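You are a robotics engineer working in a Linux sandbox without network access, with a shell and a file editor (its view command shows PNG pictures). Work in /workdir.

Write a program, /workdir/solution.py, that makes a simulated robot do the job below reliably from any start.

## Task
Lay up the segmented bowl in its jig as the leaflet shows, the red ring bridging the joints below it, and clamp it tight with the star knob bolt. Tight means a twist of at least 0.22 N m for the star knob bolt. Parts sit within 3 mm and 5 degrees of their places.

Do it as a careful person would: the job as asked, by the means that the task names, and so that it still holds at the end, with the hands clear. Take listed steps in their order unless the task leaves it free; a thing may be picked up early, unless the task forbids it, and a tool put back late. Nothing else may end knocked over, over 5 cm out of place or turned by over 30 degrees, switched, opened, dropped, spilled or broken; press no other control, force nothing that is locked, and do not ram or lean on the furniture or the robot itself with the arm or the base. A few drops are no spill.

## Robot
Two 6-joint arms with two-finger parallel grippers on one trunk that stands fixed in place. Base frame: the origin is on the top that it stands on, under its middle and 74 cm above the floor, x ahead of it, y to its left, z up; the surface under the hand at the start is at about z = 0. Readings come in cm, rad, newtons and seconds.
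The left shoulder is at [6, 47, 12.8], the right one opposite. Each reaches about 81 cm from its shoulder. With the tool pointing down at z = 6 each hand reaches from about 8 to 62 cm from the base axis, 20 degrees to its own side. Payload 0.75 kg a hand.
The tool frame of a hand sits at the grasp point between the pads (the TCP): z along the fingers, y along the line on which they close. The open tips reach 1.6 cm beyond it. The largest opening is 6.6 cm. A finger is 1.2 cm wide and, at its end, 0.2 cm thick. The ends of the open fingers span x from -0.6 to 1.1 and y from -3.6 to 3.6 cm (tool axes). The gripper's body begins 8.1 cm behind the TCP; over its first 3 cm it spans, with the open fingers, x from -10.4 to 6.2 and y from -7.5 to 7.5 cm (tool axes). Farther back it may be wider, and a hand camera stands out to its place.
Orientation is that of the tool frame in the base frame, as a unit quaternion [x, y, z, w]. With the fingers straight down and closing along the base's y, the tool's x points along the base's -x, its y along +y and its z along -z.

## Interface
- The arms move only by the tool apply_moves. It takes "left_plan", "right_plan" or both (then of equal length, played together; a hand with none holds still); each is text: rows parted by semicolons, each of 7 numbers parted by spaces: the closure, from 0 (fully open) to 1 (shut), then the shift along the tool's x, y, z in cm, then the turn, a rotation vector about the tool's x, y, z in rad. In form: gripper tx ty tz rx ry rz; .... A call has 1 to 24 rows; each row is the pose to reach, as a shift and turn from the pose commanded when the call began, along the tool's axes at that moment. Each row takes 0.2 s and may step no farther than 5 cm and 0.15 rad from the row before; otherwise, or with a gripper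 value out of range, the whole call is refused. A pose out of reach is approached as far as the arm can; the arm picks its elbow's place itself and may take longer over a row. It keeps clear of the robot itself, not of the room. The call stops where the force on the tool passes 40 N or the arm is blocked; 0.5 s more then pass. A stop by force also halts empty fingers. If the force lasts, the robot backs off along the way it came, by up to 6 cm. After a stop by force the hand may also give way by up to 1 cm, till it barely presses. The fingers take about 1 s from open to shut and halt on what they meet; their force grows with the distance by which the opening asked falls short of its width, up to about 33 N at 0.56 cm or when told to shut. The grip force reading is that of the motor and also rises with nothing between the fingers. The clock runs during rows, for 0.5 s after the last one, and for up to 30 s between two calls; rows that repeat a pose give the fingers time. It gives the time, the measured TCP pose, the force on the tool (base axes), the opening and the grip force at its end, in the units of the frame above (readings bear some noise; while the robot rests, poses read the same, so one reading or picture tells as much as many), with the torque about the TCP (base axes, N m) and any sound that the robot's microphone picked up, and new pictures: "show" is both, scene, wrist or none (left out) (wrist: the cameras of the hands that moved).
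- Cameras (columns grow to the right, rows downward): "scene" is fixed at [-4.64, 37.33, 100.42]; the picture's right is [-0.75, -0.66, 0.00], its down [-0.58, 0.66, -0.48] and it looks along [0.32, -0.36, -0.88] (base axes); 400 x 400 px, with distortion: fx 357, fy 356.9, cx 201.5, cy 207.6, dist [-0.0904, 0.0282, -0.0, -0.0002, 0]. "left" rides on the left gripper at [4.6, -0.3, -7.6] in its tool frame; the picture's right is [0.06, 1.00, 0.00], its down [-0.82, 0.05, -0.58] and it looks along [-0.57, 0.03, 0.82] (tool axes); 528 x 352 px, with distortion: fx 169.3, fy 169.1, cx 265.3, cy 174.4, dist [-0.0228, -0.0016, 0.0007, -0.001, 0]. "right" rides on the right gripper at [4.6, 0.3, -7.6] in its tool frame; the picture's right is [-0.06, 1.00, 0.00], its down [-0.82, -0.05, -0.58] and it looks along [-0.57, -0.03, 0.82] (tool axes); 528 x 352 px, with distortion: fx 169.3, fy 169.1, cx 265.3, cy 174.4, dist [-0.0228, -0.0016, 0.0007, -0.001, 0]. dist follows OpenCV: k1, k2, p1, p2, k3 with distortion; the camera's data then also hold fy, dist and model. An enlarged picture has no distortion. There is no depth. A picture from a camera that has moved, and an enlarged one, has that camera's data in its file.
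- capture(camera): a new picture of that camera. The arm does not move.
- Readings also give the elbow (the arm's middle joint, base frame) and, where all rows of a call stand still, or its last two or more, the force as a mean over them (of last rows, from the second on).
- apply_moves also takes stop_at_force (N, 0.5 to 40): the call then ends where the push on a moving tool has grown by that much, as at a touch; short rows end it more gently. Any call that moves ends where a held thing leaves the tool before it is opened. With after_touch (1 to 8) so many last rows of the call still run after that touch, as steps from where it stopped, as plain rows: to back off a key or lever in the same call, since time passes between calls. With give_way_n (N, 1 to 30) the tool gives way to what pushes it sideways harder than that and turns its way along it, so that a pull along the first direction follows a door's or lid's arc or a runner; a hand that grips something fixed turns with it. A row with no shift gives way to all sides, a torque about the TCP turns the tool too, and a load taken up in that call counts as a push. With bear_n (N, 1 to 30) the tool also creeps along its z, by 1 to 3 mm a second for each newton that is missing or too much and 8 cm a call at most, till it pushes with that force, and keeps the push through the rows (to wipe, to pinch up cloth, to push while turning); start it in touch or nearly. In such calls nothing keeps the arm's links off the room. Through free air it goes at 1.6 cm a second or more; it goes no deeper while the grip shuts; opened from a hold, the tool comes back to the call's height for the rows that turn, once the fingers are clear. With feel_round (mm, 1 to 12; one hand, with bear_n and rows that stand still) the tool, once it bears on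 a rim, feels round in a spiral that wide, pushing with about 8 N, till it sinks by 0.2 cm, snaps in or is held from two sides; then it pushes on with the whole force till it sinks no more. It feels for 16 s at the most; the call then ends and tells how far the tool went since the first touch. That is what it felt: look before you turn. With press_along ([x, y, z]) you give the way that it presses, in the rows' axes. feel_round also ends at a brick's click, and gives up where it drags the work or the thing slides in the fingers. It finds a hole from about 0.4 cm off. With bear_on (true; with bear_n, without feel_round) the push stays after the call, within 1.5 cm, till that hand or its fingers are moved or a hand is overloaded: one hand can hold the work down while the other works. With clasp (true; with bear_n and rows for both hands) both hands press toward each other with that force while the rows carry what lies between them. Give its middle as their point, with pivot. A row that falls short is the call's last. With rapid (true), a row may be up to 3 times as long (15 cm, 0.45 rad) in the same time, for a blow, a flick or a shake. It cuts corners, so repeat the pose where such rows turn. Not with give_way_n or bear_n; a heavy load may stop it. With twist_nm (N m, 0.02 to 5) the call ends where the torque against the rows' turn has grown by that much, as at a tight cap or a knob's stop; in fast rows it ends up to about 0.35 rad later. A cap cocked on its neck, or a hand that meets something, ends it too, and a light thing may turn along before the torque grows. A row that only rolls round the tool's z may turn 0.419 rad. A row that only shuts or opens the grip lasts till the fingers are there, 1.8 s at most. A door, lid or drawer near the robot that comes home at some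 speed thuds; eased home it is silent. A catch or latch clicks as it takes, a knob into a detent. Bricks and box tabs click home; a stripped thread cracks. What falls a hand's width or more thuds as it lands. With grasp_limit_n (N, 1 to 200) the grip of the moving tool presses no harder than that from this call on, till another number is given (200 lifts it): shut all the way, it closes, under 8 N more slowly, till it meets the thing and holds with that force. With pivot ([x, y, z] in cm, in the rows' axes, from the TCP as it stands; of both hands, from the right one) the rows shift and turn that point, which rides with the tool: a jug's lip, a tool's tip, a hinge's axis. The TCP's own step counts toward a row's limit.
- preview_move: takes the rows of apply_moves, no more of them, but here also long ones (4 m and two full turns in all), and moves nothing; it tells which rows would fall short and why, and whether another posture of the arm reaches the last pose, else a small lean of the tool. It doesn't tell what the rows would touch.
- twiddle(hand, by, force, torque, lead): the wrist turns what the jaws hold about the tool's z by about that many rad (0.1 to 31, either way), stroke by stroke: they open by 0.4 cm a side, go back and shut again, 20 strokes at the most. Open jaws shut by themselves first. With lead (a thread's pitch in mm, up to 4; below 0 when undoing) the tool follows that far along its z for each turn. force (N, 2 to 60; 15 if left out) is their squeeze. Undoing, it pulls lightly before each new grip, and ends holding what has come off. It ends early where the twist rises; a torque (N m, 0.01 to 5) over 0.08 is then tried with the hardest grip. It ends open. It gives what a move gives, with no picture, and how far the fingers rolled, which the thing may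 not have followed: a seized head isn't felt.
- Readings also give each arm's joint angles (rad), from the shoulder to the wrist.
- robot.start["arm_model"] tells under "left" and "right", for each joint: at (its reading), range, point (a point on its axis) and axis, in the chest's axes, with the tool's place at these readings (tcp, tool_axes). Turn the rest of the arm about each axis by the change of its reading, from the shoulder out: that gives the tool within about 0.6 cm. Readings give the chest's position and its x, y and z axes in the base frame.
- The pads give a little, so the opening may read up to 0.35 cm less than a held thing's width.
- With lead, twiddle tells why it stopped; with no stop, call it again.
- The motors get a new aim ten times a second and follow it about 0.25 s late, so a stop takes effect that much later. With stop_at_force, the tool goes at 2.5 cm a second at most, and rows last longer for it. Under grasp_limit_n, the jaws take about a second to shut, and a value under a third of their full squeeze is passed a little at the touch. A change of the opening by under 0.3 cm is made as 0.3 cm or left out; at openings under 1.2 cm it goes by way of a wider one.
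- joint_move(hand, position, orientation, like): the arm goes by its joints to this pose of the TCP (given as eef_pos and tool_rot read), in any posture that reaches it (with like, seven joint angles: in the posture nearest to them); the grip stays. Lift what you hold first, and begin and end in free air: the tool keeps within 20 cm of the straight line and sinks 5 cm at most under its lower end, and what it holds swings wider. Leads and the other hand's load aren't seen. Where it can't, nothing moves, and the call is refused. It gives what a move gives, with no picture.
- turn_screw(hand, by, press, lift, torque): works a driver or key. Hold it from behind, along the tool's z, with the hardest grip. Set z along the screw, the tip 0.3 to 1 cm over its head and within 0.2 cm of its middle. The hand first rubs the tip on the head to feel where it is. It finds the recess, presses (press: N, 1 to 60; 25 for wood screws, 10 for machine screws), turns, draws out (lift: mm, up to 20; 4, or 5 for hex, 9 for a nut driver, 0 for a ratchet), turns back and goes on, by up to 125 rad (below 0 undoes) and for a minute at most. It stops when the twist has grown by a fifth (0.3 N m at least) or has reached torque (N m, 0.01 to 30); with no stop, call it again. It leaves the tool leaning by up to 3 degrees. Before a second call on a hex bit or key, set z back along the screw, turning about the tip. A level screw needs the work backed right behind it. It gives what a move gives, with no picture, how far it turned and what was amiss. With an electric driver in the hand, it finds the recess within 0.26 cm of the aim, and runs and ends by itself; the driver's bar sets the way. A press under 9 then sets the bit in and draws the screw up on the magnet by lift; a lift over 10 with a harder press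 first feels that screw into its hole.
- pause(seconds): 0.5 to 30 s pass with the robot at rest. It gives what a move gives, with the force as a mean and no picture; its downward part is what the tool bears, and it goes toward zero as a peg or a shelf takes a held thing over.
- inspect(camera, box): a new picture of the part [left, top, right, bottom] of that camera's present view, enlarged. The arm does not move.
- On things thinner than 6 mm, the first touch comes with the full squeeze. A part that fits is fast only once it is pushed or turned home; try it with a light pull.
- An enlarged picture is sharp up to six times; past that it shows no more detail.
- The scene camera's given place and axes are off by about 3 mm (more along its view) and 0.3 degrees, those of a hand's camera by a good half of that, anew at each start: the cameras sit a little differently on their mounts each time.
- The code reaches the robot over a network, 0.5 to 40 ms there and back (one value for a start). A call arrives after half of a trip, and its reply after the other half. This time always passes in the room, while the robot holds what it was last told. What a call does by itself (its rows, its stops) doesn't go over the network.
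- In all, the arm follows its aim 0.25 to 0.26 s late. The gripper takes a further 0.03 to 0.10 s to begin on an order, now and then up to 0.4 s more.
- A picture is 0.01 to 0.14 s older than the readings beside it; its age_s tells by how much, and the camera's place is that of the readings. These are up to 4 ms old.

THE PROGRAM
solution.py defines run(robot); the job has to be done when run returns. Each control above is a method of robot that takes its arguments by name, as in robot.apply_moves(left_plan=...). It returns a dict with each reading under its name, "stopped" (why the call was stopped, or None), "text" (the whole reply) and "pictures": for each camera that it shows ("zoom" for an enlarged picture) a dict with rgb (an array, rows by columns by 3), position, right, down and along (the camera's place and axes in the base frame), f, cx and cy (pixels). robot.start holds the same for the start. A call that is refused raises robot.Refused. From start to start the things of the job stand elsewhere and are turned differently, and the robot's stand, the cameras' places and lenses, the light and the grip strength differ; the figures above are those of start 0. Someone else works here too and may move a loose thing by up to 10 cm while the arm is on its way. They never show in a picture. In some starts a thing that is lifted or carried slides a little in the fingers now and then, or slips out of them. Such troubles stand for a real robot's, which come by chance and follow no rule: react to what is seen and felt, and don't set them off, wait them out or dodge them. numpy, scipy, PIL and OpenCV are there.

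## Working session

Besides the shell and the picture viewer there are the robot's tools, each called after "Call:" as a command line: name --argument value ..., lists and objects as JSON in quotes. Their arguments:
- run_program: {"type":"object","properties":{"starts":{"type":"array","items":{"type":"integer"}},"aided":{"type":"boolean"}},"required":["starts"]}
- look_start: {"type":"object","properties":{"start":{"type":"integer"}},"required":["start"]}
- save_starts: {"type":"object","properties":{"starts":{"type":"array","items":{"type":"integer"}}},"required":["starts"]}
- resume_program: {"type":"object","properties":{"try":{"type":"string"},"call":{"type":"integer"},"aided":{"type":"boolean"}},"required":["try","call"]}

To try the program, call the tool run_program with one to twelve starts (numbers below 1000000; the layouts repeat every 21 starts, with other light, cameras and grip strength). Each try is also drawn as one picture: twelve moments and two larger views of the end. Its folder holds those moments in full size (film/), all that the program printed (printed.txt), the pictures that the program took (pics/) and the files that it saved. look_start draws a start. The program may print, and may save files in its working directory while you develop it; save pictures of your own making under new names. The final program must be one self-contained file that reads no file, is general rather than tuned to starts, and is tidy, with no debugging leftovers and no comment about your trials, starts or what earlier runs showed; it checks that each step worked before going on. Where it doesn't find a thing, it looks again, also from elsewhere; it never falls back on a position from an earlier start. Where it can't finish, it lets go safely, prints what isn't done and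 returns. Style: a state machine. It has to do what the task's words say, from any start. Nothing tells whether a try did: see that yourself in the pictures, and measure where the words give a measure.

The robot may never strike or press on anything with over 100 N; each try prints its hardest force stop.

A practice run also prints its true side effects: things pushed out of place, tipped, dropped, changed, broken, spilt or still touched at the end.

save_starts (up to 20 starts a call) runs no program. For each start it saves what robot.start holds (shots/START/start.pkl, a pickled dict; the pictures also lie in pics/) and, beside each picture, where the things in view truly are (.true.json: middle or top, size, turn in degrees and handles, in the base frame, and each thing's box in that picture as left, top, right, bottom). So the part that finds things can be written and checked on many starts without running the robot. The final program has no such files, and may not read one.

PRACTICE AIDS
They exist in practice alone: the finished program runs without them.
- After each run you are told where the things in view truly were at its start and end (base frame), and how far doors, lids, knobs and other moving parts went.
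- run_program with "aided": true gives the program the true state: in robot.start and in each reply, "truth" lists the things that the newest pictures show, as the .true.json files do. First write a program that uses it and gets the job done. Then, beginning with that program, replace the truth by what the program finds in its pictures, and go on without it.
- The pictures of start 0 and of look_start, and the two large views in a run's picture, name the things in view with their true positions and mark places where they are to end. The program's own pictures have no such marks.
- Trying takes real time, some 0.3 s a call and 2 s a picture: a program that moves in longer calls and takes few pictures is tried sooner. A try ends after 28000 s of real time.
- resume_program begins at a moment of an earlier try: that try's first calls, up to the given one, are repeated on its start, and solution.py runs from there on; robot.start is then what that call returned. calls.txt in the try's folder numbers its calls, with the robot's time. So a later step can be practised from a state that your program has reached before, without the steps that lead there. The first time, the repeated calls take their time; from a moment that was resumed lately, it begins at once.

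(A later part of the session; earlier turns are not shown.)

```bash
cd /workdir && cat src/3_shapes.py src/4_vision.py
```

```text
# ------------------------------------------------------------------------------------------- shapes

# Heights in the jig, from the table up.
FLOOR, RIM, RING, FOOT, SPACER = 1.6, 2.2, 2.0, 2.8, 1.6
RIM_APOTHEM = 8.67
BIG_WIDTH, BIG_LENGTH, RED_WIDTH, RED_LENGTH = 3.4, 7.06, 3.2, 6.14
SHANK, HUB, KNOB = 9.33, 0.67, 1.6
TIP = SHANK + HUB + KNOB / 2
STACK = FLOOR + 2 * RING + FOOT + SPACER
CLAMPED = STACK + HUB + KNOB / 2


class Shape:
    """A thing's solid pieces, and points along the edges that a camera can see on it.

    Each edge point has a direction and the normals of the two faces that meet there. A point with a
    radius stands for the outline of a rod, and one marked as a line for a drawn line.
    """

    def __init__(self):
        self.samples, self.solids = np.zeros((0, 14)), []
        self.corners, self.skin = np.zeros((0, 3)), np.zeros((0, 3))

    def edge(self, start, end, face, other_face, radius=0.0, line=False):
        start, end = np.array(start, float), np.array(end, float)
        count = max(1, round(norm(end - start) / 0.4))
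        places = start + np.outer(0.07 + 0.86 * (np.arange(count) + 0.5) / count, end - start)
        rest = np.tile(np.r_[unit(end - start), face, other_face, radius, line], (count, 1))
        self.samples = np.vstack([self.samples, np.c_[places, rest]])
        return self

    def loop(self, outline, z, face=None, hollow=False):
        """The edge round a level outline, where its wall meets a face or stands on something."""
        for start, end in zip(outline, np.roll(outline, -1, axis=0)):
            wall = np.cross(np.r_[unit(end - start), 0], Z) * (-1 if hollow else 1)
            self.edge(np.r_[start, z], np.r_[end, z], wall, wall if face is None else face)
        return self

    def solid(self, points):
        self.solids.append((np.array(points, float), hull(points)))
        self.corners = np.vstack([self.corners, points])
        return self

    def prism(self, outline, low, high):
        walls = np.cross(np.c_[unit(np.roll(outline, -1, axis=0) - outline), np.zeros(len(outline))], Z)
        for corner, wall, last_wall in zip(outline, walls, np.roll(walls, 1, axis=0)):
            self.edge(np.r_[corner, low], np.r_[corner, high], wall, last_wall)
        return self.loop(outline, high, Z).loop(outline, low, -Z).solid(extrude(outline, low, high))

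    def cylinder(self, radius, low, high, bottom=-Z, top=Z):
        outline = polygon(radius * 1.003, 12 * int(np.clip(radius * 1.2, 1, 6)))
        for side in (-radius, radius):
            self.edge(Z * low, Z * high, Z, Z, radius=side)
        return self.loop(outline, high, top).loop(outline, low, bottom).solid(extrude(polygon(radius, 16), low, high))

    def hole(self, radius, z):
        return self.loop(polygon(radius * 1.03, 12), z, Z, hollow=True)

    def filling(self):
        """Some points spread through the thing's bulk."""
        points = np.random.default_rng(0).uniform(self.corners.min(axis=0), self.corners.max(axis=0), (2000, 3))
        return points[np.min([outside(planes, points) for _, planes in self.solids], axis=0) < 0][:90]

    def coloured_at(self, outline, z):
        """Sets the points at which the thing's colour is read."""
        self.skin = np.c_[outline, np.full(len(outline), z)]
        return self


def segment_shape(width, length):
    inner = length / 2 - width * np.tan(EIGHTH / 2)
    outline = np.array([(width, -length), (width, length), (-width, 2 * inner), (-width, -2 * inner)]) / 2
    inside = [(x, y) for x in (-0.9, 0, 0.9) for y in np.linspace(-1.5, 1.5, 5)]
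    return Shape().prism(outline, -RING / 2, RING / 2).coloured_at(inside, RING / 2)


def bolt_shape(lobes):
    """The star knob bolt. Without lobes, it serves at any turn about its axis."""
    star = polygon(1, 36) * (1 + lobes * np.cos(np.arange(36) * 60 * DEG))[:, None]
    shape = Shape().solid(extrude(polygon(1.9, 16), -0.5, 0.6)).loop(1.72 * star, KNOB / 2, Z).loop(2.01 * star, -0.5, -Z)
    return shape.cylinder(0.9, SHANK - TIP, -KNOB / 2, top=None).cylinder(0.4, -TIP, SHANK - TIP, top=None)


def jig_shape():
    inner, outer = (polygon(apothem / np.cos(EIGHTH / 2), 8, EIGHTH / 2) for apothem in (RIM_APOTHEM, 10.03))
    shape = Shape().loop(outer, RIM, Z).loop(inner, RIM, Z, hollow=True).hole(0.93, FLOOR)
    for i in range(8):
        shape.solid(extrude([inner[i - 1], inner[i], outer[i - 1], outer[i]], 0, RIM))
        shape.edge(np.r_[inner[i] * 0.34, FLOOR], np.r_[inner[i] * 0.93, FLOOR], Z, Z, line=True)
    return shape.solid(extrude(outer, 0, FLOOR)).coloured_at(polygon(9.4, 24), RIM)


def leaflet_shape():
    """The leaflet leans back on a stand; its origin is the middle of its lower edge."""
    shape = Shape().edge((0, -21, 0), (0, 21, 0), Z, Z).edge((0, -21, 0), (12, -21, 29), -X, -X)
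    shape.edge((0, 21, 0), (12, 21, 29), -X, -X)
    return shape.solid([(x, y, z) for x, z in ((0, 0), (12, 29), (20, 0)) for y in (-21, 21)])


SHAPES = {
    "dark": segment_shape(BIG_WIDTH, BIG_LENGTH),
    "pale": segment_shape(BIG_WIDTH, BIG_LENGTH),
    "red": segment_shape(RED_WIDTH, RED_LENGTH),
    "foot": Shape().cylinder(6, 0, 1.4).cylinder(2.3, 1.4, FOOT).hole(0.5, FOOT).coloured_at(polygon(4.4, 16), 1.4),
    "spacer": Shape().cylinder(1.7, 0, SPACER).hole(0.49, SPACER).coloured_at(polygon(1.1, 12), SPACER),
    "bolt": bolt_shape(0),
    "block": Shape().prism(polygon(2.2 * np.sqrt(2), 4, EIGHTH), 0, 4.5).coloured_at(polygon(1.5, 12), 4.5),
    "jig": jig_shape(),
    "leaflet": leaflet_shape(),
}
STAR_BOLT = bolt_shape(0.081)
SEGMENTS = ("dark", "pale", "red")
WANTED = Counter(dark=4, pale=4, red=8, foot=1, spacer=1, bolt=1, block=1)

# How each kind lies on a level top, and the turn about the upright after which it looks the same.
RESTS = {kind: np.eye(4) for kind in SHAPES}
RESTS.update({kind: shift(z=RING / 2) for kind in SEGMENTS}, bolt=shift(z=1.85) @ turn(-Y * 82.3 * DEG))
PERIODS = {kind: 2 * np.pi for kind in SHAPES}
PERIODS.update(foot=0, spacer=0, block=2 * EIGHTH, jig=EIGHTH)

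# Doubts about a thing's pose: a fixed one, one flat on the table, one that lies anyhow, one that was
# just set down, and (in the tool's axes) one between the pads.
FIXED = spread(0, 0, 0, 0, 0, 0)
LOOSE = spread(0.4, 0.4, 0, 0, 0, 0.08)
ASTRAY = spread(0.4, 0.4, 0.3, 0.15, 0.15, 0.15)
SET_DOWN = spread(0.3, 0.3, 0.05, 0.015, 0.015, 0.05)
GRIPPED = spread(0.4, 0.15, 0.3, 0.025, 0.08, 0.025)


def laid_flat(kind, frame):
    """The nearest pose in which such a thing lies on the table."""
    upright = frame @ inv(RESTS[kind])
    return level(*upright[:2, 3], 0, yaw_of(upright)) @ RESTS[kind]


def finger(opening, side):
    """The corners of one finger in the tool frame."""
    corners = np.array([(0.77, 0, 1.6), (-0.27, 0, 1.6), (0.77, 0.2, 1.6), (-0.27, 0.2, 1.6), (0.89, 0.72, 0.6),
                        (2.35, 0.8, -4.45), (2.25, 3.24, -4.1), (2.15, 3.1, -5.4), (-2.3, 3.1, -5.4),
                        (-3.3, 1.0, -5.2), (-2.1, 0, -5.9), (2.0, 0, -5.9)])
    return (corners + Y * opening / 2) * [1, side, 1]


def fingertip_shape(opening):
    shape = Shape()
    for side in (-1, 1):
        near, far, along_near, along_far = (np.array(
            [(0.772, 0, 1.6), (-0.266, -0.01, 1.6), (0.887, 0.723, 0.6), (-0.971, 0.179, -0.4)])
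            + Y * opening / 2) * [1, side, 1]
        for start, end in ((near, far), (near, along_near), (far, along_far)):
            for third in range(3):
                shape.edge(start + (end - start) * third / 3, start + (end - start) * (third + 1) / 3, -Z, -Z)
    return shape


class Thing:
    """A part or a fixture, where it is, and how surely it was recognised (its merit)."""

    def __init__(self, kind, frame, doubt=LOOSE, shape=None):
        self.kind, self.pose, self.doubt = kind, frame, doubt
        self.shape, self.merit = shape or SHAPES[kind], 1.0
        self.slot, self.in_hand = None, None

    @property
    def place(self):
        return self.pose[:3, 3]

    @property
    def astray(self):
        return self.doubt is ASTRAY

    def corners(self):
        return apply(self.pose, self.shape.corners)

    def surface(self):
        """Points along the thing's edges, and on the faces just below them."""
        edges = apply(self.pose, np.vstack([self.shape.samples[:, :3], self.shape.corners]))
        return np.vstack([edges - Z * depth for depth in (0, 0.35, 0.7)])

    def solids(self):
        back = inv(self.pose)
        return [planes @ back for _, planes in self.shape.solids]


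# ------------------------------------------------------------------------------------------- vision

Edges = namedtuple("Edges", "points pixels normals offsets contrast weights")


def sample(image, pixels):
    """The image's values at these pixels, which may come in any arrangement."""
    flat = np.float32(pixels).reshape(-1, 2)
    grid = np.resize(flat, (len(flat) // 1024 + 1, 1024, 2))
    values = cv2.remap(image, grid, None, cv2.INTER_LINEAR, borderMode=cv2.BORDER_REPLICATE)
    return values.reshape(-1, *image.shape[2:])[:len(flat)].reshape(*pixels.shape[:-1], *image.shape[2:])


class View:
    """A picture and the pose of its camera. A hand's view also knows where the fingers are in it."""

    def __init__(self, picture, arm=None):
        self.rgb = np.float32(picture["rgb"])
        self.size = np.array(self.rgb.shape[1::-1])
        self.focal = np.array([picture["f"], picture.get("fy", picture["f"])])
        self.centre = np.array([picture["cx"], picture["cy"]])
        self.lens = np.array(picture.get("dist", np.zeros(5)), float)
        self.arm, self.blind = arm, np.zeros(self.rgb.shape[:2], np.uint8)
        self.pose, self.doubt = arm.camera() if arm else (camera_pose(picture), None)
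        smooth = np.log(cv2.GaussianBlur(self.rgb, (0, 0), 0.8) + 8)
        self.colour, self.warmth, self.light = smooth, smooth[..., 0] - smooth[..., 2], smooth.mean(axis=2)
        self.tone = np.dstack([self.warmth, self.light])
        if arm:
            self.opening = arm.width()
            for side in (-1, 1):
                self.blind_out(finger(self.opening, side), side)

    def blind_out(self, corners, side):
        """Marks what a finger and its carriage hide."""
        tip, knee = self.project(apply(self.tool, corners[:2])), self.project(apply(self.tool, corners[[6, 9]]))
        aside, below = self.focal * [2 * side, 0], self.focal * [0, 2]
        outline = [*tip, knee[0], knee[0] + aside, knee[0] + aside + below, knee[1] + below, knee[1]]
        area = cv2.fillPoly(np.zeros_like(self.blind), [np.int32(outline)], 1)
        margin = int(self.focal[0] / 30) * 2 + 1
        self.blind |= cv2.dilate(area, np.ones((margin, margin), np.uint8))

    @property
    def eye(self):
        return self.pose[:3, 3]

    @property
    def tool(self):
        return self.pose @ inv(self.arm.mount)

    def project(self, points):
        local = (points - self.eye) @ self.pose[:3, :3]
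        x, y = (np.clip(local[..., i] / np.maximum(local[..., 2], 1e-3), -2.3, 2.3) for i in (0, 1))
        k1, k2, p1, p2, _ = self.lens
        square = np.minimum(x * x + y * y, 5)
        radial = 1 + k1 * square + k2 * square ** 2
        bent = [x * radial + 2 * p1 * x * y + p2 * (square + 2 * x * x),
                y * radial + 2 * p2 * x * y + p1 * (square + 2 * y * y)]
        return np.stack(bent, axis=-1) * self.focal + self.centre

    def ground(self, pixels, z):
        """Where the rays through these pixels meet the level z."""
        matrix = np.c_[np.r_[np.diag(self.focal), [[0, 0]]], np.r_[self.centre, 1]]
        plain = cv2.undistortPoints(np.float64(pixels).reshape(-1, 1, 2), matrix, self.lens)[:, 0]
        rays = np.c_[plain, np.ones(len(plain))] @ self.pose[:3, :3].T
        points = self.eye + rays * (z - self.eye[2]) / np.minimum(rays[:, 2:], -1e-3)
        return points.reshape(*np.shape(pixels)[:-1], 3)

    def plan(self, z):
        """The point at this level that each pixel shows."""
        return self.ground(np.dstack(np.meshgrid(*map(np.arange, self.size))), z)

    def scale(self, point):
        """Pixels to the centimetre at this point."""
        return self.focal[0] / np.maximum((point - self.eye) @ self.pose[:3, 2], 1.0)

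    def box(self, points, margin=0):
        """The part of the picture that these points lie in."""
        pixels = self.project(points)
        return np.clip([pixels.min(axis=0) - margin, pixels.max(axis=0) + margin], 0, self.size).ravel()

    def shows(self, points, solids=()):
        """Which of these points are in the picture, with neither a finger nor a solid before them."""
        pixels = self.project(points)
        shown = ((pixels > 3) & (pixels < self.size - 4)).all(axis=1)
        if self.arm and shown.any():
            column, row = np.int32(pixels[shown]).T
            between = np.abs(apply(inv(self.tool), points[shown])[:, 1]) < self.opening / 2 + 0.25
            shown[shown] = (between & (row < self.centre[1] + 0.92 * self.focal[1])) | (self.blind[row, column] == 0)
        for planes in solids:
            if not shown.any():
                break
            here, there = points[shown] @ planes[:, :3].T + planes[:, 3] + 0.02, planes @ np.r_[self.eye, 1] + 0.02
            with np.errstate(divide="ignore", invalid="ignore"):
                crossing = here / (here - there)
            enters = np.where(here > there, crossing, 0.004).max(axis=1)
            leaves = np.where(here < there, crossing, 1.0).min(axis=1)
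            shown[shown] = np.maximum(enters, 0.004) > leaves
        return shown

    def edge_points(self, thing):
        """The thing's edge points that face the camera, with their directions and line marks."""
        samples, axes = thing.shape.samples, thing.pose[:3, :3]
        points, along, radius = apply(thing.pose, samples[:, :3]), samples[:, 3:6] @ axes.T, samples[:, 12:13]
        sight = unit(self.eye - points)
        facing = np.maximum(*((samples[:, i:i + 3] @ axes.T * sight).sum(axis=1) for i in (6, 9))) > 0.1
        keep = facing | (radius[:, 0] != 0)
        points = points + radius * unit(np.cross(along, sight))
        return points[keep], along[keep], samples[keep, 13] > 0

    def edges(self, points, along, is_line, reach):
        """Seeks across each edge point, this many pixels either way, for the edge in the picture."""
        pixels = self.project(points)
        runs = (self.project(points + 0.01 * along) - pixels) * 40
        normals = unit(runs) @ [[0, 1], [-1, 0]]
        steps = np.arange(-reach - 2, reach + 2.01, 0.5)
        across = pixels[:, None] + steps[:, None] * normals[:, None]
        profile = np.mean([sample(self.rgb, across + s * unit(runs)[:, None]) for s in (-1.2, 0, 1.2)], axis=0)
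        step = norm(profile[:, 5:-1] + profile[:, 4:-2] - profile[:, 2:-4] - profile[:, 1:-5], axis=2) / 2
        grey = profile.sum(axis=2) / np.sqrt(3)
        valley = (grey[:, 6:] + grey[:, :-6]) / 2 - grey[:, 3:-3]
        strength = np.where(is_line[:, None], valley * (np.minimum(grey[:, 6:], grey[:, :-6]) > grey[:, 3:-3]), step)
        steps, middle = steps[4:-4], strength[:, 1:-1]
        peaks = (middle >= strength[:, :-2]) & (middle > strength[:, 2:]) & (middle > 4)
        merit = peaks * np.clip(middle, 0, 40) ** 0.7 * np.exp(-0.5 * (steps / (0.6 * reach)) ** 2)
        best = merit.argmax(axis=1)
        before, peak, after = (strength[np.arange(len(best)), best + i] for i in range(3))
        offsets = steps[best] + 0.25 * (before - after) / np.minimum(before - 2 * peak + after, -1e-6)
        contrast = np.where(merit.max(axis=1) > 0, peak, 0)
        return Edges(points, pixels, normals, offsets, contrast, np.minimum(norm(runs, axis=1) / 3, 1))

    def slopes(self, edges, origin):
        """How far each edge moves in the picture for a small motion of its thing about the origin."""
        by_shift = np.stack([((self.project(edges.points + 1e-3 * axis) - edges.pixels) * edges.normals).sum(axis=1)
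                             for axis in np.eye(3)], axis=1) * 1e3
        return np.c_[by_shift, np.cross(edges.points - origin, by_shift)]

    def visible_edges(self, things, others=()):
        """The edge points in plain view of each of these things."""
        found = []
        for thing in things:
            points, along, is_line = self.edge_points(thing)
            shown = self.shows(points, [s for o in (*things, *others) if self.may_hide(o, thing) for s in o.solids()])
            found.append((points[shown], along[shown], is_line[shown]))
        return found

    def may_hide(self, other, thing):
        if not other.shape.solids or not thing.shape.solids:
            return False
        a, b = self.project(other.corners()), self.project(thing.corners())
        return (a.min(axis=0) < b.max(axis=0)).all() and (b.min(axis=0) < a.max(axis=0)).all()

    def fit(self, things, others=(), reaches=(6, 4, 3, 2, 2), camera=False):
        """Moves the things, within their doubt, and if asked the camera, till their edges meet the
        picture's. Returns the share of each thing's edges that was found, None for one out of view."""
        starts = [self.pose] + [thing.pose for thing in things]
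        prior = inv(block_diag(self.doubt if camera else FIXED, *(thing.doubt for thing in things)))
        moved, support = np.zeros(len(prior)), [None] * len(things)
        if camera:
            moved[:6] = self.aim(things)
            self.pose = nudge(self.pose, moved[:6])
        for reach in reaches:
            seen = {i: self.edges(*found, reach) for i, found in enumerate(self.visible_edges(things, others))
                    if len(found[0]) >= 8}
            if not seen:
                break
            slopes = []
            for i, edges in seen.items():
                slopes.append(np.zeros((len(edges.points), len(prior))))
                slopes[-1][:, :6] = -self.slopes(edges, self.eye)
                slopes[-1][:, 6 * i + 6:6 * i + 12] = self.slopes(edges, things[i].place)
            slopes, edges = np.vstack(slopes), Edges(*map(np.concatenate, zip(*seen.values())))
            step = np.zeros(len(prior))
            for tolerance in np.maximum(0.45, 0.5 * reach * 0.75 ** np.arange(5)):
                misfit = (edges.offsets - slopes @ step) / tolerance
                weights = edges.weights * np.minimum(edges.contrast / 20, 1) / (1 + misfit ** 2) ** 2 / (2 * tolerance) ** 2
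                information = slopes.T @ (slopes * weights[:, None]) + prior
                step = np.linalg.solve(information, slopes.T @ (weights * edges.offsets) - prior @ moved)
            moved = moved + step
            self.pose = nudge(starts[0], moved[:6])
            for i, thing in enumerate(things):
                thing.pose = nudge(starts[i + 1], moved[6 * i + 6:6 * i + 12])
            met = (np.abs(edges.offsets - slopes @ step) < 1) * np.minimum(edges.contrast / 8, 1)
            shares = np.split(met, np.cumsum([len(e.points) for e in seen.values()])[:-1])
            support = [None] * len(things)
            for i, share in zip(seen, shares):
                support[i] = np.average(share, weights=seen[i].weights + 1e-6)
        if camera and any(support):
            self.doubt = inv(information)[:6, :6]
        return support

    def best_fit(self, thing, starts, others=(), reaches=(6, 4, 3, 2, 2)):
        """Fits the thing from one start after another, till one fits well. Returns its share of edges."""
        best = (0, thing.pose)
        for thing.pose in starts:
            best = max(best, (self.fit([thing], others, reaches)[0] or 0, thing.pose), key=lambda found: found[0])
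            if best[0] > 0.85:
                break
        support, thing.pose = best
        return support

    def aim(self, things):
        """The motion of the camera, among all that its doubt allows, that best lays edges on edges."""
        points, along, is_line = map(np.concatenate, zip(*self.visible_edges(things)))
        if np.sum(~is_line) < 20:
            return np.zeros(6)
        edges = self.edges(points[~is_line], along[~is_line], is_line[~is_line], 1)
        slopes, root = -self.slopes(edges, self.eye), np.linalg.cholesky(self.doubt)
        _, spreads, ways = np.linalg.svd(slopes @ root / np.sqrt(len(slopes)), full_matrices=False)
        grids = [np.linspace(-3, 3, 1 + 2 * min(int(1.8 * s), 12)) if s > 0.56 else [0] for s in spreads[:4]]
        trials = np.array(list(itertools.product(*grids)))
        trials = trials[norm(trials, axis=1) < 3.6] @ ways[:4] @ root.T
        across = edges.pixels[:, None] + np.arange(-90, 91)[:, None] * edges.normals[:, None]
        profile = sample(cv2.GaussianBlur(self.rgb, (0, 0), 2), across)
        strength = np.minimum(norm(np.gradient(profile, axis=1), axis=2), 12) * edges.weights[:, None]
        merit = sum(row[np.clip(np.int32(trials @ slope + 90.5), 0, 180)] for row, slope in zip(strength, slopes))
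        return trials[merit.argmax()]

    def outline(self, corners):
        """Pixels a little inside and a little outside the silhouette of a convex piece."""
        ring = cv2.convexHull(np.float32(self.project(corners)))[:, 0]
        sides = np.roll(ring, -1, axis=0) - ring
        ends = np.cumsum(norm(sides, axis=1))
        stations = (np.arange(40) + 0.5) / 40 * ends[-1]
        side = np.searchsorted(ends, stations)
        pixels = ring[side] + sides[side] - unit(sides[side]) * (ends[side] - stations)[:, None]
        outward = unit(sides[side]) @ [[0, -1], [1, 0]] * max(2.2, 0.2 * self.scale(corners.mean(axis=0)))
        return np.array([pixels - outward, pixels + outward])

    def tint(self, thing):
        """How much redder, yellower and lighter the thing's top is than the table round it."""
        inner, outer = self.outline(thing.corners())
        top, around = (np.log(np.median(sample(self.rgb, pixels), axis=0) + 8)
                       for pixels in (self.project(apply(thing.pose, thing.shape.skin)), 2 * outer - inner))
        red, green, blue = top - around
        return red - green, green - blue, green

    def open_to(self, pixels):
        return ((pixels > 0) & (pixels < self.size - 1)).all(axis=-1) & (sample(self.blind, pixels) == 0)

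    def standout(self, thing, offsets=np.zeros((1, 3))):
        """How much of the thing's silhouette shows (up to 1), when shifted by each of these offsets."""
        moves = (self.project(thing.place + offsets) - self.project(thing.place))[:, None]
        if thing.kind == "bolt":
            return np.minimum(self.rod(thing, moves), self.contrast(thing.corners()[:32], moves, "bolt") + 0.15)
        return self.contrast(thing.corners(), moves, thing.kind)

    def contrast(self, corners, moves, kind):
        """How far the inside of a silhouette differs from the outside in the way that this kind does."""
        pixels = self.outline(corners)[:, None] + moves
        warmer, lighter = np.moveaxis(np.subtract(*sample(self.tone, pixels)), -1, 0)
        if kind == "bolt":
            merit = -lighter / 0.15
        elif kind in ("jig", "spacer", "pale"):
            merit = lighter / 0.3 + warmer.clip(0) / 0.2 * (kind == "pale")
        else:
            merit = warmer / 0.15 + lighter.clip(0, 0.3) / 0.35
        return (np.tanh(merit) * self.open_to(pixels[1])).mean(axis=1)

    def rod(self, bolt, moves):
        """How well a thin rod shows along the bolt's shank, and ends at its tip."""
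        axis = apply(bolt.pose, np.outer(np.r_[np.linspace(0.4, SHANK - 1.5, 12), -1, -1.6, -2.2] - TIP, Z))
        sideways = unit(np.cross(bolt.pose[:3, 2], self.eye - axis))
        pixels = self.project(axis + np.multiply.outer([-0.85, 0.85, -0.2, 0, 0.2], sideways))[:, None] + moves
        left, right, *middle = sample(self.light, pixels)
        ridge = np.abs(middle - (left + right) / 2).max(axis=0) - 0.7 * np.abs(left - right)
        merit = np.tanh(ridge.clip(0) / 0.12) * self.open_to(pixels[3])
        return merit[:, :12].mean(axis=1) - 0.3 * merit[:, 12:].mean(axis=1)

    def match(self, kind, seed, span, rest=None):
        """The best place and turn for a thing of this kind that lies on the table near the seed."""
        rest = RESTS[kind] if rest is None else rest
        grid = np.linspace(-span, span, min(1 + 2 * int(span / 0.25), 21))
        offsets = np.array([(x, y, 0) for x in grid for y in grid])
        best = (-1, None)
        for yaw in np.arange(0, max(PERIODS[kind], 0.01), (3 if kind == "bolt" else 9) * DEG):
            thing = Thing(kind, level(*seed[:2], 0, yaw) @ rest)
            merits = self.standout(thing, offsets)
            if merits.max() > best[0]:
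                thing.pose = shift(*offsets[merits.argmax()]) @ thing.pose
                best = (merits.max(), thing)
        return best

    def paint(self, mask, thing, margin=0.3):
        """Clears the thing's silhouette from a mask."""
        if ((thing.corners() - self.eye) @ self.pose[:3, 2]).max() > 1:
            ring = np.int32(cv2.convexHull(np.float32(self.project(thing.corners()))))
            cv2.fillPoly(mask, [ring], 0)
            cv2.polylines(mask, [ring], True, 0, min(int(2 * margin * self.scale(thing.place)) + 3, 25))

    def seeds(self, mask, z, least):
        """The middles of a mask's patches that are at least so many cm across, the thickest first.
        What the caller clears from the mask meanwhile is left out."""
        for _ in range(40):
            depth = cv2.distanceTransform(np.pad(mask, 1), cv2.DIST_L2, 3)[1:-1, 1:-1]
            _, thickest, _, pixel = cv2.minMaxLoc(depth)
            if thickest < 2:
                return
            point = self.ground(np.array(pixel), z)
            cv2.circle(mask, pixel, int(thickest * 1.3) + 1, 0, -1)
            if 2 * thickest > least * self.scale(point):
                yield point
```

```bash
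cd /workdir && cat src/5_world.py
```

```text
# -------------------------------------------------------------------------------------------- world

TABLE_AHEAD, TABLE_BEHIND, TABLE_ASIDE, LEAFLET_AHEAD = 39.5, 38.0, 61.0, 20.5
ROBOT_FEET = [((0, 0), 5.0), ((6, 47), 10.5), ((6, -47), 10.5)]
FINGER_BOX = (180, 95, 350, 235)
PROBE = Shape().cylinder(5, 0, 1.5).coloured_at(polygon(0.5, 8), 1.5)


def kinds_of(tint):
    """The kinds of thing that can have this tint."""
    redder, yellower, lighter = tint
    if redder > 0.4:
        return ["red"]
    kinds = ["dark", "foot"] if lighter < 0.58 and redder > 0.05 else []
    if lighter > 0.25 and redder + yellower > 0.2:
        kinds.append("block")
    if lighter > 0.58:
        kinds += ["pale", "spacer"] if redder + yellower < 0.25 else ["pale"]
    return kinds


class World:
    """What is known of the bench. The jig's place, as it is first seen, is the datum."""

    def __init__(self, link):
        self.link, self.jig, self.leaflet = link, None, None
        self.things, self.lost, self.unseen = [], [], []

    def all(self):
        return [self.jig, self.leaflet, *self.things]

    def of_kind(self, kind):
        return [thing for thing in self.things if thing.kind == kind]

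    def occupant(self, slot):
        return next((thing for thing in self.things if thing.slot is slot), None)

    def missing(self):
        return WANTED - Counter(thing.kind for thing in self.things)

    def on_table(self, points, margin=0.0):
        """Which points lie over the open part of the table."""
        x, y, _ = np.moveaxis(points - self.jig.place, -1, 0)
        free = (x < TABLE_AHEAD - 1 - margin) & (x > margin - TABLE_BEHIND) & (abs(y) < TABLE_ASIDE - 1 - margin)
        x, y, _ = np.moveaxis(points - self.leaflet.place, -1, 0)
        free &= (x < -margin) | (abs(y) > 21 + margin)
        for centre, radius in ROBOT_FEET:
            free &= norm(points[..., :2] - centre, axis=-1) > radius + margin
        return free

    def forget_views(self):
        """Counts the whole table as not yet seen from a hand."""
        spots = self.jig.place + list(itertools.product((-24, -9, 6, 21), range(-49, 50, 14), [0]))
        self.unseen = list(spots[self.on_table(spots)])

    def picture(self, arm=None, box=None):
        """A new view from a hand's camera, or else the scene camera, enlarged if a box is given."""
        camera = arm.name if arm else "scene"
        if box is None:
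            return View(self.link.call("capture", camera=camera)["pictures"][camera], arm)
        return View(self.link.call("inspect", camera=camera, box=[int(v) for v in box])["pictures"]["zoom"], arm)

    def enlarge(self, view, centre, half):
        """A new, enlarged view of the square of table round this point, or None if it is out of view."""
        box = view.box(extrude(polygon(half * np.sqrt(2), 4, EIGHTH) + centre[:2], 0, 3))
        return self.picture(view.arm, box) if min(box[2:] - box[:2]) > 15 else None

    def find_jig(self, arm=None):
        """Looks for the jig, and the leaflet behind it. Tells whether they were found."""
        view = self.picture(arm)
        ground = view.plan(RIM)
        near = (abs(ground[..., 0] - 30) < 22) & (abs(ground[..., 1]) < 35) & (view.blind == 0)
        bright = np.uint8(near & (view.light > np.median(view.light[near]) + 0.6))
        merit, jig = max((view.match("jig", seed, 7) for seed in view.seeds(bright, RIM, 4)),
                         key=lambda found: found[0], default=(0, None))
        close = merit > 0.5 and self.enlarge(view, jig.place, 14)
        if not close:
            return False
        _, jig = close.match("jig", jig.place, 1.5)
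        if (close.fit([jig], reaches=(10, 6, 4, 3, 2), camera=bool(arm))[0] or 0) < 0.4:
            return False
        self.jig = Thing("jig", level(*jig.place, wrap(yaw_of(jig.pose), EIGHTH)), FIXED)
        self.leaflet = Thing("leaflet", self.jig.pose @ shift(LEAFLET_AHEAD), spread(1.5, 1.5, 0, 0, 0, 0.02))
        return True

    def scan(self):
        """Goes over the whole table in enlarged pieces of the scene camera's view."""
        view = self.picture()
        view.fit([self.leaflet], reaches=(8, 6, 4, 3))
        for x, y in itertools.product((-17, 13), (-45, -15, 15, 45)):
            piece = self.enlarge(view, self.jig.place + [x, y, 0], 18)
            if piece:
                self.discover(piece)

    def look(self, arm, held=None, box=None):
        """Takes a hand's picture, and corrects both the arm and the places of the things by it."""
        view = self.picture(arm, box)
        things = [t for t in (self.jig, *self.things) if t is not held and view.scale(t.place) > 3.5]
        before = [thing.pose for thing in things]
        if held:
            held.pose = view.tool @ held.in_hand
        view.support = dict(zip(things, view.fit(things, [self.leaflet, *[held] * bool(held)], camera=True)))
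        for thing, old in zip(things, before):
            if (view.support[thing] or 0) < 0.45:
                thing.pose = old
        if max(filter(None, view.support.values()), default=0) > 0.55:
            arm.learn(view.pose, view.doubt)
        else:
            view.pose, view.doubt = arm.camera()
        return view

    def confirm(self, view, thing):
        """Tells whether a close view shows the thing where it should lie, or else well enough nearby."""
        def is_there(support):
            return support > 0.6 and (thing.astray or support + view.standout(thing)[0] / 2 > 1)

        there = is_there(view.support.get(thing) or 0)
        if not there and not thing.astray:
            start = view.match(thing.kind, thing.place, 2.5)[1].pose
            there = is_there(view.best_fit(thing, [start], reaches=(4, 3, 2)) - 0.2)
        thing.merit = 1.0
        self.discover(view)
        if not there:
            self.lose(thing)
        return there

    def lose(self, thing):
        if thing in self.things:
            self.things.remove(thing)
            self.lost.append(thing)

    def review(self, views, things):
        """Sees anew how these parts sit in the jig. One that does not show there counts as lost."""
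        for thing in things:
            others, before, thing.doubt = [t for t in self.all() if t is not thing], thing.pose, SET_DOWN
            clear = [view for view in views if len(view.visible_edges([thing], others)[0][0]) > 30]
            if clear and max(view.best_fit(thing, [thing.pose, before], others) for view in clear) < 0.55:
                thing.pose = before
                self.lose(thing)
            thing.doubt = FIXED

    def weigh_up(self, view, held):
        """Finds how the held thing lies between the fingers. Tells whether it could."""
        axes = np.kron(np.eye(2), view.tool[:3, :3])
        held.doubt = axes @ GRIPPED @ axes.T
        slides = itertools.product((0, 0.25, -0.25), (0, 0.6), (0, 0.6, -0.6))
        starts = [view.tool @ shift(x, 0, z) @ turn(Y * angle) @ held.in_hand for angle, z, x in slides]
        found = view.best_fit(held, starts) > 0.5
        if found:
            held.in_hand = inv(view.tool) @ held.pose
        return found

    def sight_bolt(self, view, bolt, starts):
        """Fits the upright bolt closely, with the lobes of its knob. Tells whether it was found."""
        star = Thing("bolt", bolt.pose, spread(0.2, 0.2, 0.3, 0.02, 0.02, 0.15), STAR_BOLT)
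        starts = [start @ turn(Z * phase * DEG) for start in starts for phase in range(0, 60, 10)]
        found = view.best_fit(star, starts, self.of_kind("foot") + self.of_kind("spacer"), (12, 9, 6, 4, 3, 2)) > 0.68
        if found:
            bolt.pose = star.pose @ turn(-Z * yaw_of(inv(bolt.pose) @ star.pose))
        return found

    def sight_knob(self, arm, bolt):
        """Finds how high the bolt stands in the stack. Tells whether it stands there at all."""
        view = self.look(arm)
        view = self.look(arm, box=view.box(apply(self.jig.pose, extrude(polygon(3.5, 8), STACK - 1, STACK + 4)), 15))
        return self.sight_bolt(view, bolt, [self.jig.pose @ shift(z=CLAMPED + z) for z in np.arange(-0.1, 1.3, 0.22)])

    def sight_fingers(self, arm):
        """Corrects the camera's seat on the hand by where it sees the fingertips. Tells if it did."""
        view = self.picture(arm, FINGER_BOX)
        view.blind[:] = 0
        tips = Thing("fingertips", view.tool, spread(0.3, 0.3, 0.3, 0.002, 0.002, 0.002), fingertip_shape(view.opening))
        starts = [view.tool @ shift(*offset) for offset in itertools.product((0, -0.25, 0.25), repeat=3)]
        found = view.best_fit(tips, starts, reaches=(16, 12, 8, 5, 3, 2)) > 0.75
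        if found:
            arm.remount(inv(tips.pose) @ view.pose)
        return found

    def discover(self, view):
        """Adds the things that the view shows on the table, and that are not known or not as well."""
        ground = view.plan(1.5)
        table = np.uint8(self.on_table(ground) & (view.blind == 0))
        if view.arm:
            table &= norm(ground - view.eye, axis=-1) < 50
            self.unseen = [spot for spot in self.unseen if norm(spot - view.eye) > 42
                           or not view.shows(spot + extrude(polygon(9, 8), 0, 2), self.leaflet.solids()).all()]
        for thing in self.all():
            if thing.merit > 0.85:
                view.paint(table, thing)
        if table.sum() < 2000:
            return
        warmer, lighter = relief(view.warmth, table, 0.2), relief(view.light, table, 0.45)
        patches = table & np.uint8(warmer + 0.4 * lighter.clip(0) > 0.2)
        for seed in view.seeds(patches, 1.5, 1.5):
            kinds = kinds_of(view.tint(Thing("foot", level(*seed[:2], 0, 0), shape=PROBE)))
            self.admit(view, patches, [view.match(kind, seed, 5 if kind == "foot" else 2.5) for kind in kinds])
        if not any(bolt.merit > 0.75 for bolt in self.of_kind("bolt")):
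            patches = table & np.uint8(lighter < -0.2)
            for seed in itertools.islice(view.seeds(patches, 2, 1.0), 12):
                self.admit(view, patches, [view.match("bolt", seed, 1.25)])

    def admit(self, view, patches, matches):
        """Takes the best of these matches as a thing, if it is good and no better one lies there."""
        things = [thing for merit, thing in matches if merit > 0.5 and self.appraise(view, thing)]
        best = max(things, key=lambda thing: thing.merit, default=None)
        if best:
            view.paint(patches, best)
            rivals = [t for t in self.things if overlap(t, best) or t.kind == best.kind and WANTED[t.kind] == 1]
            if all(rival.merit < best.merit for rival in rivals):
                self.things = [thing for thing in self.things if thing not in rivals] + [best]

    def appraise(self, view, thing):
        """Fits a thing on the table to the view, and tells whether it is really there."""
        view.fit([thing], reaches=(4, 3, 2))
        thing.merit = view.standout(thing)[0] * self.on_table(thing.place, 2.5)
        if thing.kind == "bolt":
            return thing.merit > 0.65
        return thing.merit > 0.72 and thing.kind in kinds_of(view.tint(thing))


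def relief(channel, table, mottle):
    """How far each pixel's value lies above that of the table round it."""
    channel = channel - np.median(channel[table > 0])
    weight = np.float32(table * (np.abs(channel) < mottle))
    total, count = (cv2.blur(cv2.blur(image, (61, 61)), (61, 61)) for image in (channel * weight, weight))
    return channel - total / (count + 1e-3)


def overlap(thing, other, margin=1.0):
    """Whether two things would take up the same room."""
    return any(outside(planes, a.corners().mean(axis=0)) < margin for a, b in ((thing, other), (other, thing))
               for planes in b.solids())



# Parts that have fallen or were knocked can lie anyhow. Several views vote on which bits of the room
# hold the part's colour, and the poses that gather the most votes are fitted to the edges.

VOXEL = 0.4
UPS = unit(np.array([(np.sin(tilt) * x, np.sin(tilt) * y, np.cos(tilt)) for tilt in np.arange(0, 121, 15) * DEG
                     for x, y in polygon(1, max(1, 4 * round(6 * np.sin(tilt))))]))
TILTS = [rot(unit(np.cross(up, Z)) * np.arccos(up[2])) for up in UPS]
ATTITUDES = np.array([rot(Z * yaw) @ tilt for yaw in np.arange(0, 360, 15) * DEG for tilt in TILTS])
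SAME_COLOUR = [{"red"}, {"dark", "foot"}, {"pale", "block"}, {"spacer", "jig", "bolt"}]


def may_be(kind, red, green, blue):
    """Which colours, given as logarithms against the table's, a face of this kind can have."""
    redder, yellower = red - green, green - blue
    if kind == "red":
        return redder > 0.43
    if kind in ("dark", "foot"):
        return (redder > np.maximum(0.13, 0.8 * yellower)) & (redder < 0.45) & (green < 0.58)
    if kind == "pale":
        return (redder < 0.25) & (red - blue > 0.12) & ((green > 0.55) | (yellower > np.maximum(0.16, 1.2 * redder)))
    return (red - blue < 0.15) & (green > 0.4 if kind == "spacer" else abs(green) > 0.2)


def votes_of(world, view, kind, points):
    """For each point: 1 where the view shows this kind's colour and nothing known explains it, 0 where
    something does or the point is not in view, and -1 where it shows another colour."""
    ground = view.plan(0)
    table = np.uint8(world.on_table(ground) & (view.blind == 0))
    unexplained = np.ones_like(table)
    for thing in world.all():
        view.paint(table, thing)
        if any({kind, thing.kind} <= group for group in SAME_COLOUR) or thing is world.leaflet:
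            view.paint(unexplained, thing, 0)
    colour = view.colour - np.median(view.colour[table > 0], axis=0)
    votes = np.where(may_be(kind, *np.moveaxis(colour, -1, 0)), unexplained, -1.0)
    pixels = view.project(points)
    return sample(np.float32(votes), pixels) * view.open_to(pixels)


def likely_poses(world, views, kind, near):
    """The poses near this place in which a thing of this kind gathers the most votes."""
    corner, counts = np.r_[near[:2] - 18, -6], np.int32(np.array([36, 36, 21]) / VOXEL)
    points = corner + VOXEL * np.moveaxis(np.indices(counts), 0, -1)
    room = (points[..., 2] > 0) & world.on_table(points) & (abs(points - corner - [18, 18, 8]) < [15, 15, 9]).all(axis=-1)
    for thing in (world.jig, *world.things):
        for planes in thing.solids():
            box = room & ((points > thing.corners().min(axis=0)) & (points < thing.corners().max(axis=0))).all(axis=-1)
            room[box] = outside(planes, points[box]) > -0.1
    votes = np.full(counts, -1.5, np.float32)
    votes[room] = np.mean([votes_of(world, view, kind, points[room]) for view in views], axis=0)
    bulk = SHAPES[kind].filling()
    middle = bulk.mean(axis=0)
    centres = np.argsort(gaussian_filter(votes.clip(0), 0.3 * bulk.std(axis=0).max() / VOXEL + 1), axis=None)[-500:]
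    found = []
    for axes in ATTITUDES:
        offsets = np.int32(np.round((bulk - middle) @ axes.T / VOXEL)) @ [counts[1] * counts[2], counts[2], 1]
        merits = votes.take(centres[:, None] + offsets, mode="clip").mean(axis=1)
        found.append((merits.max(), pose(axes, points.reshape(-1, 3)[centres[merits.argmax()]] - axes @ middle)))
    return [frame for merit, frame in sorted(found, key=lambda item: -item[0])[:120] if merit > 0]


def find_stray(world, views, kind, near):
    """A thing of this kind that lies anyhow near this place and is not yet known, or None."""
    others = [thing for thing in (world.jig, *world.things) if norm((thing.place - near)[:2]) < 25]
    strays = [Thing(kind, frame, ASTRAY) for frame in likely_poses(world, views, kind, near)]
    for reaches, kept in (((5, 3, 2), 15), ((4, 3, 2), 15), ((2,), 15)):
        for stray in strays:
            stray.merit = np.mean([view.fit([stray], others, reaches)[0] or 0.4 for view in views])
        strays = sorted(strays, key=lambda stray: -stray.merit)[:kept]
    return next((stray for stray in strays if stray.merit > 0.72 and not any(overlap(stray, t, -0.3) for t in others)), None)
```

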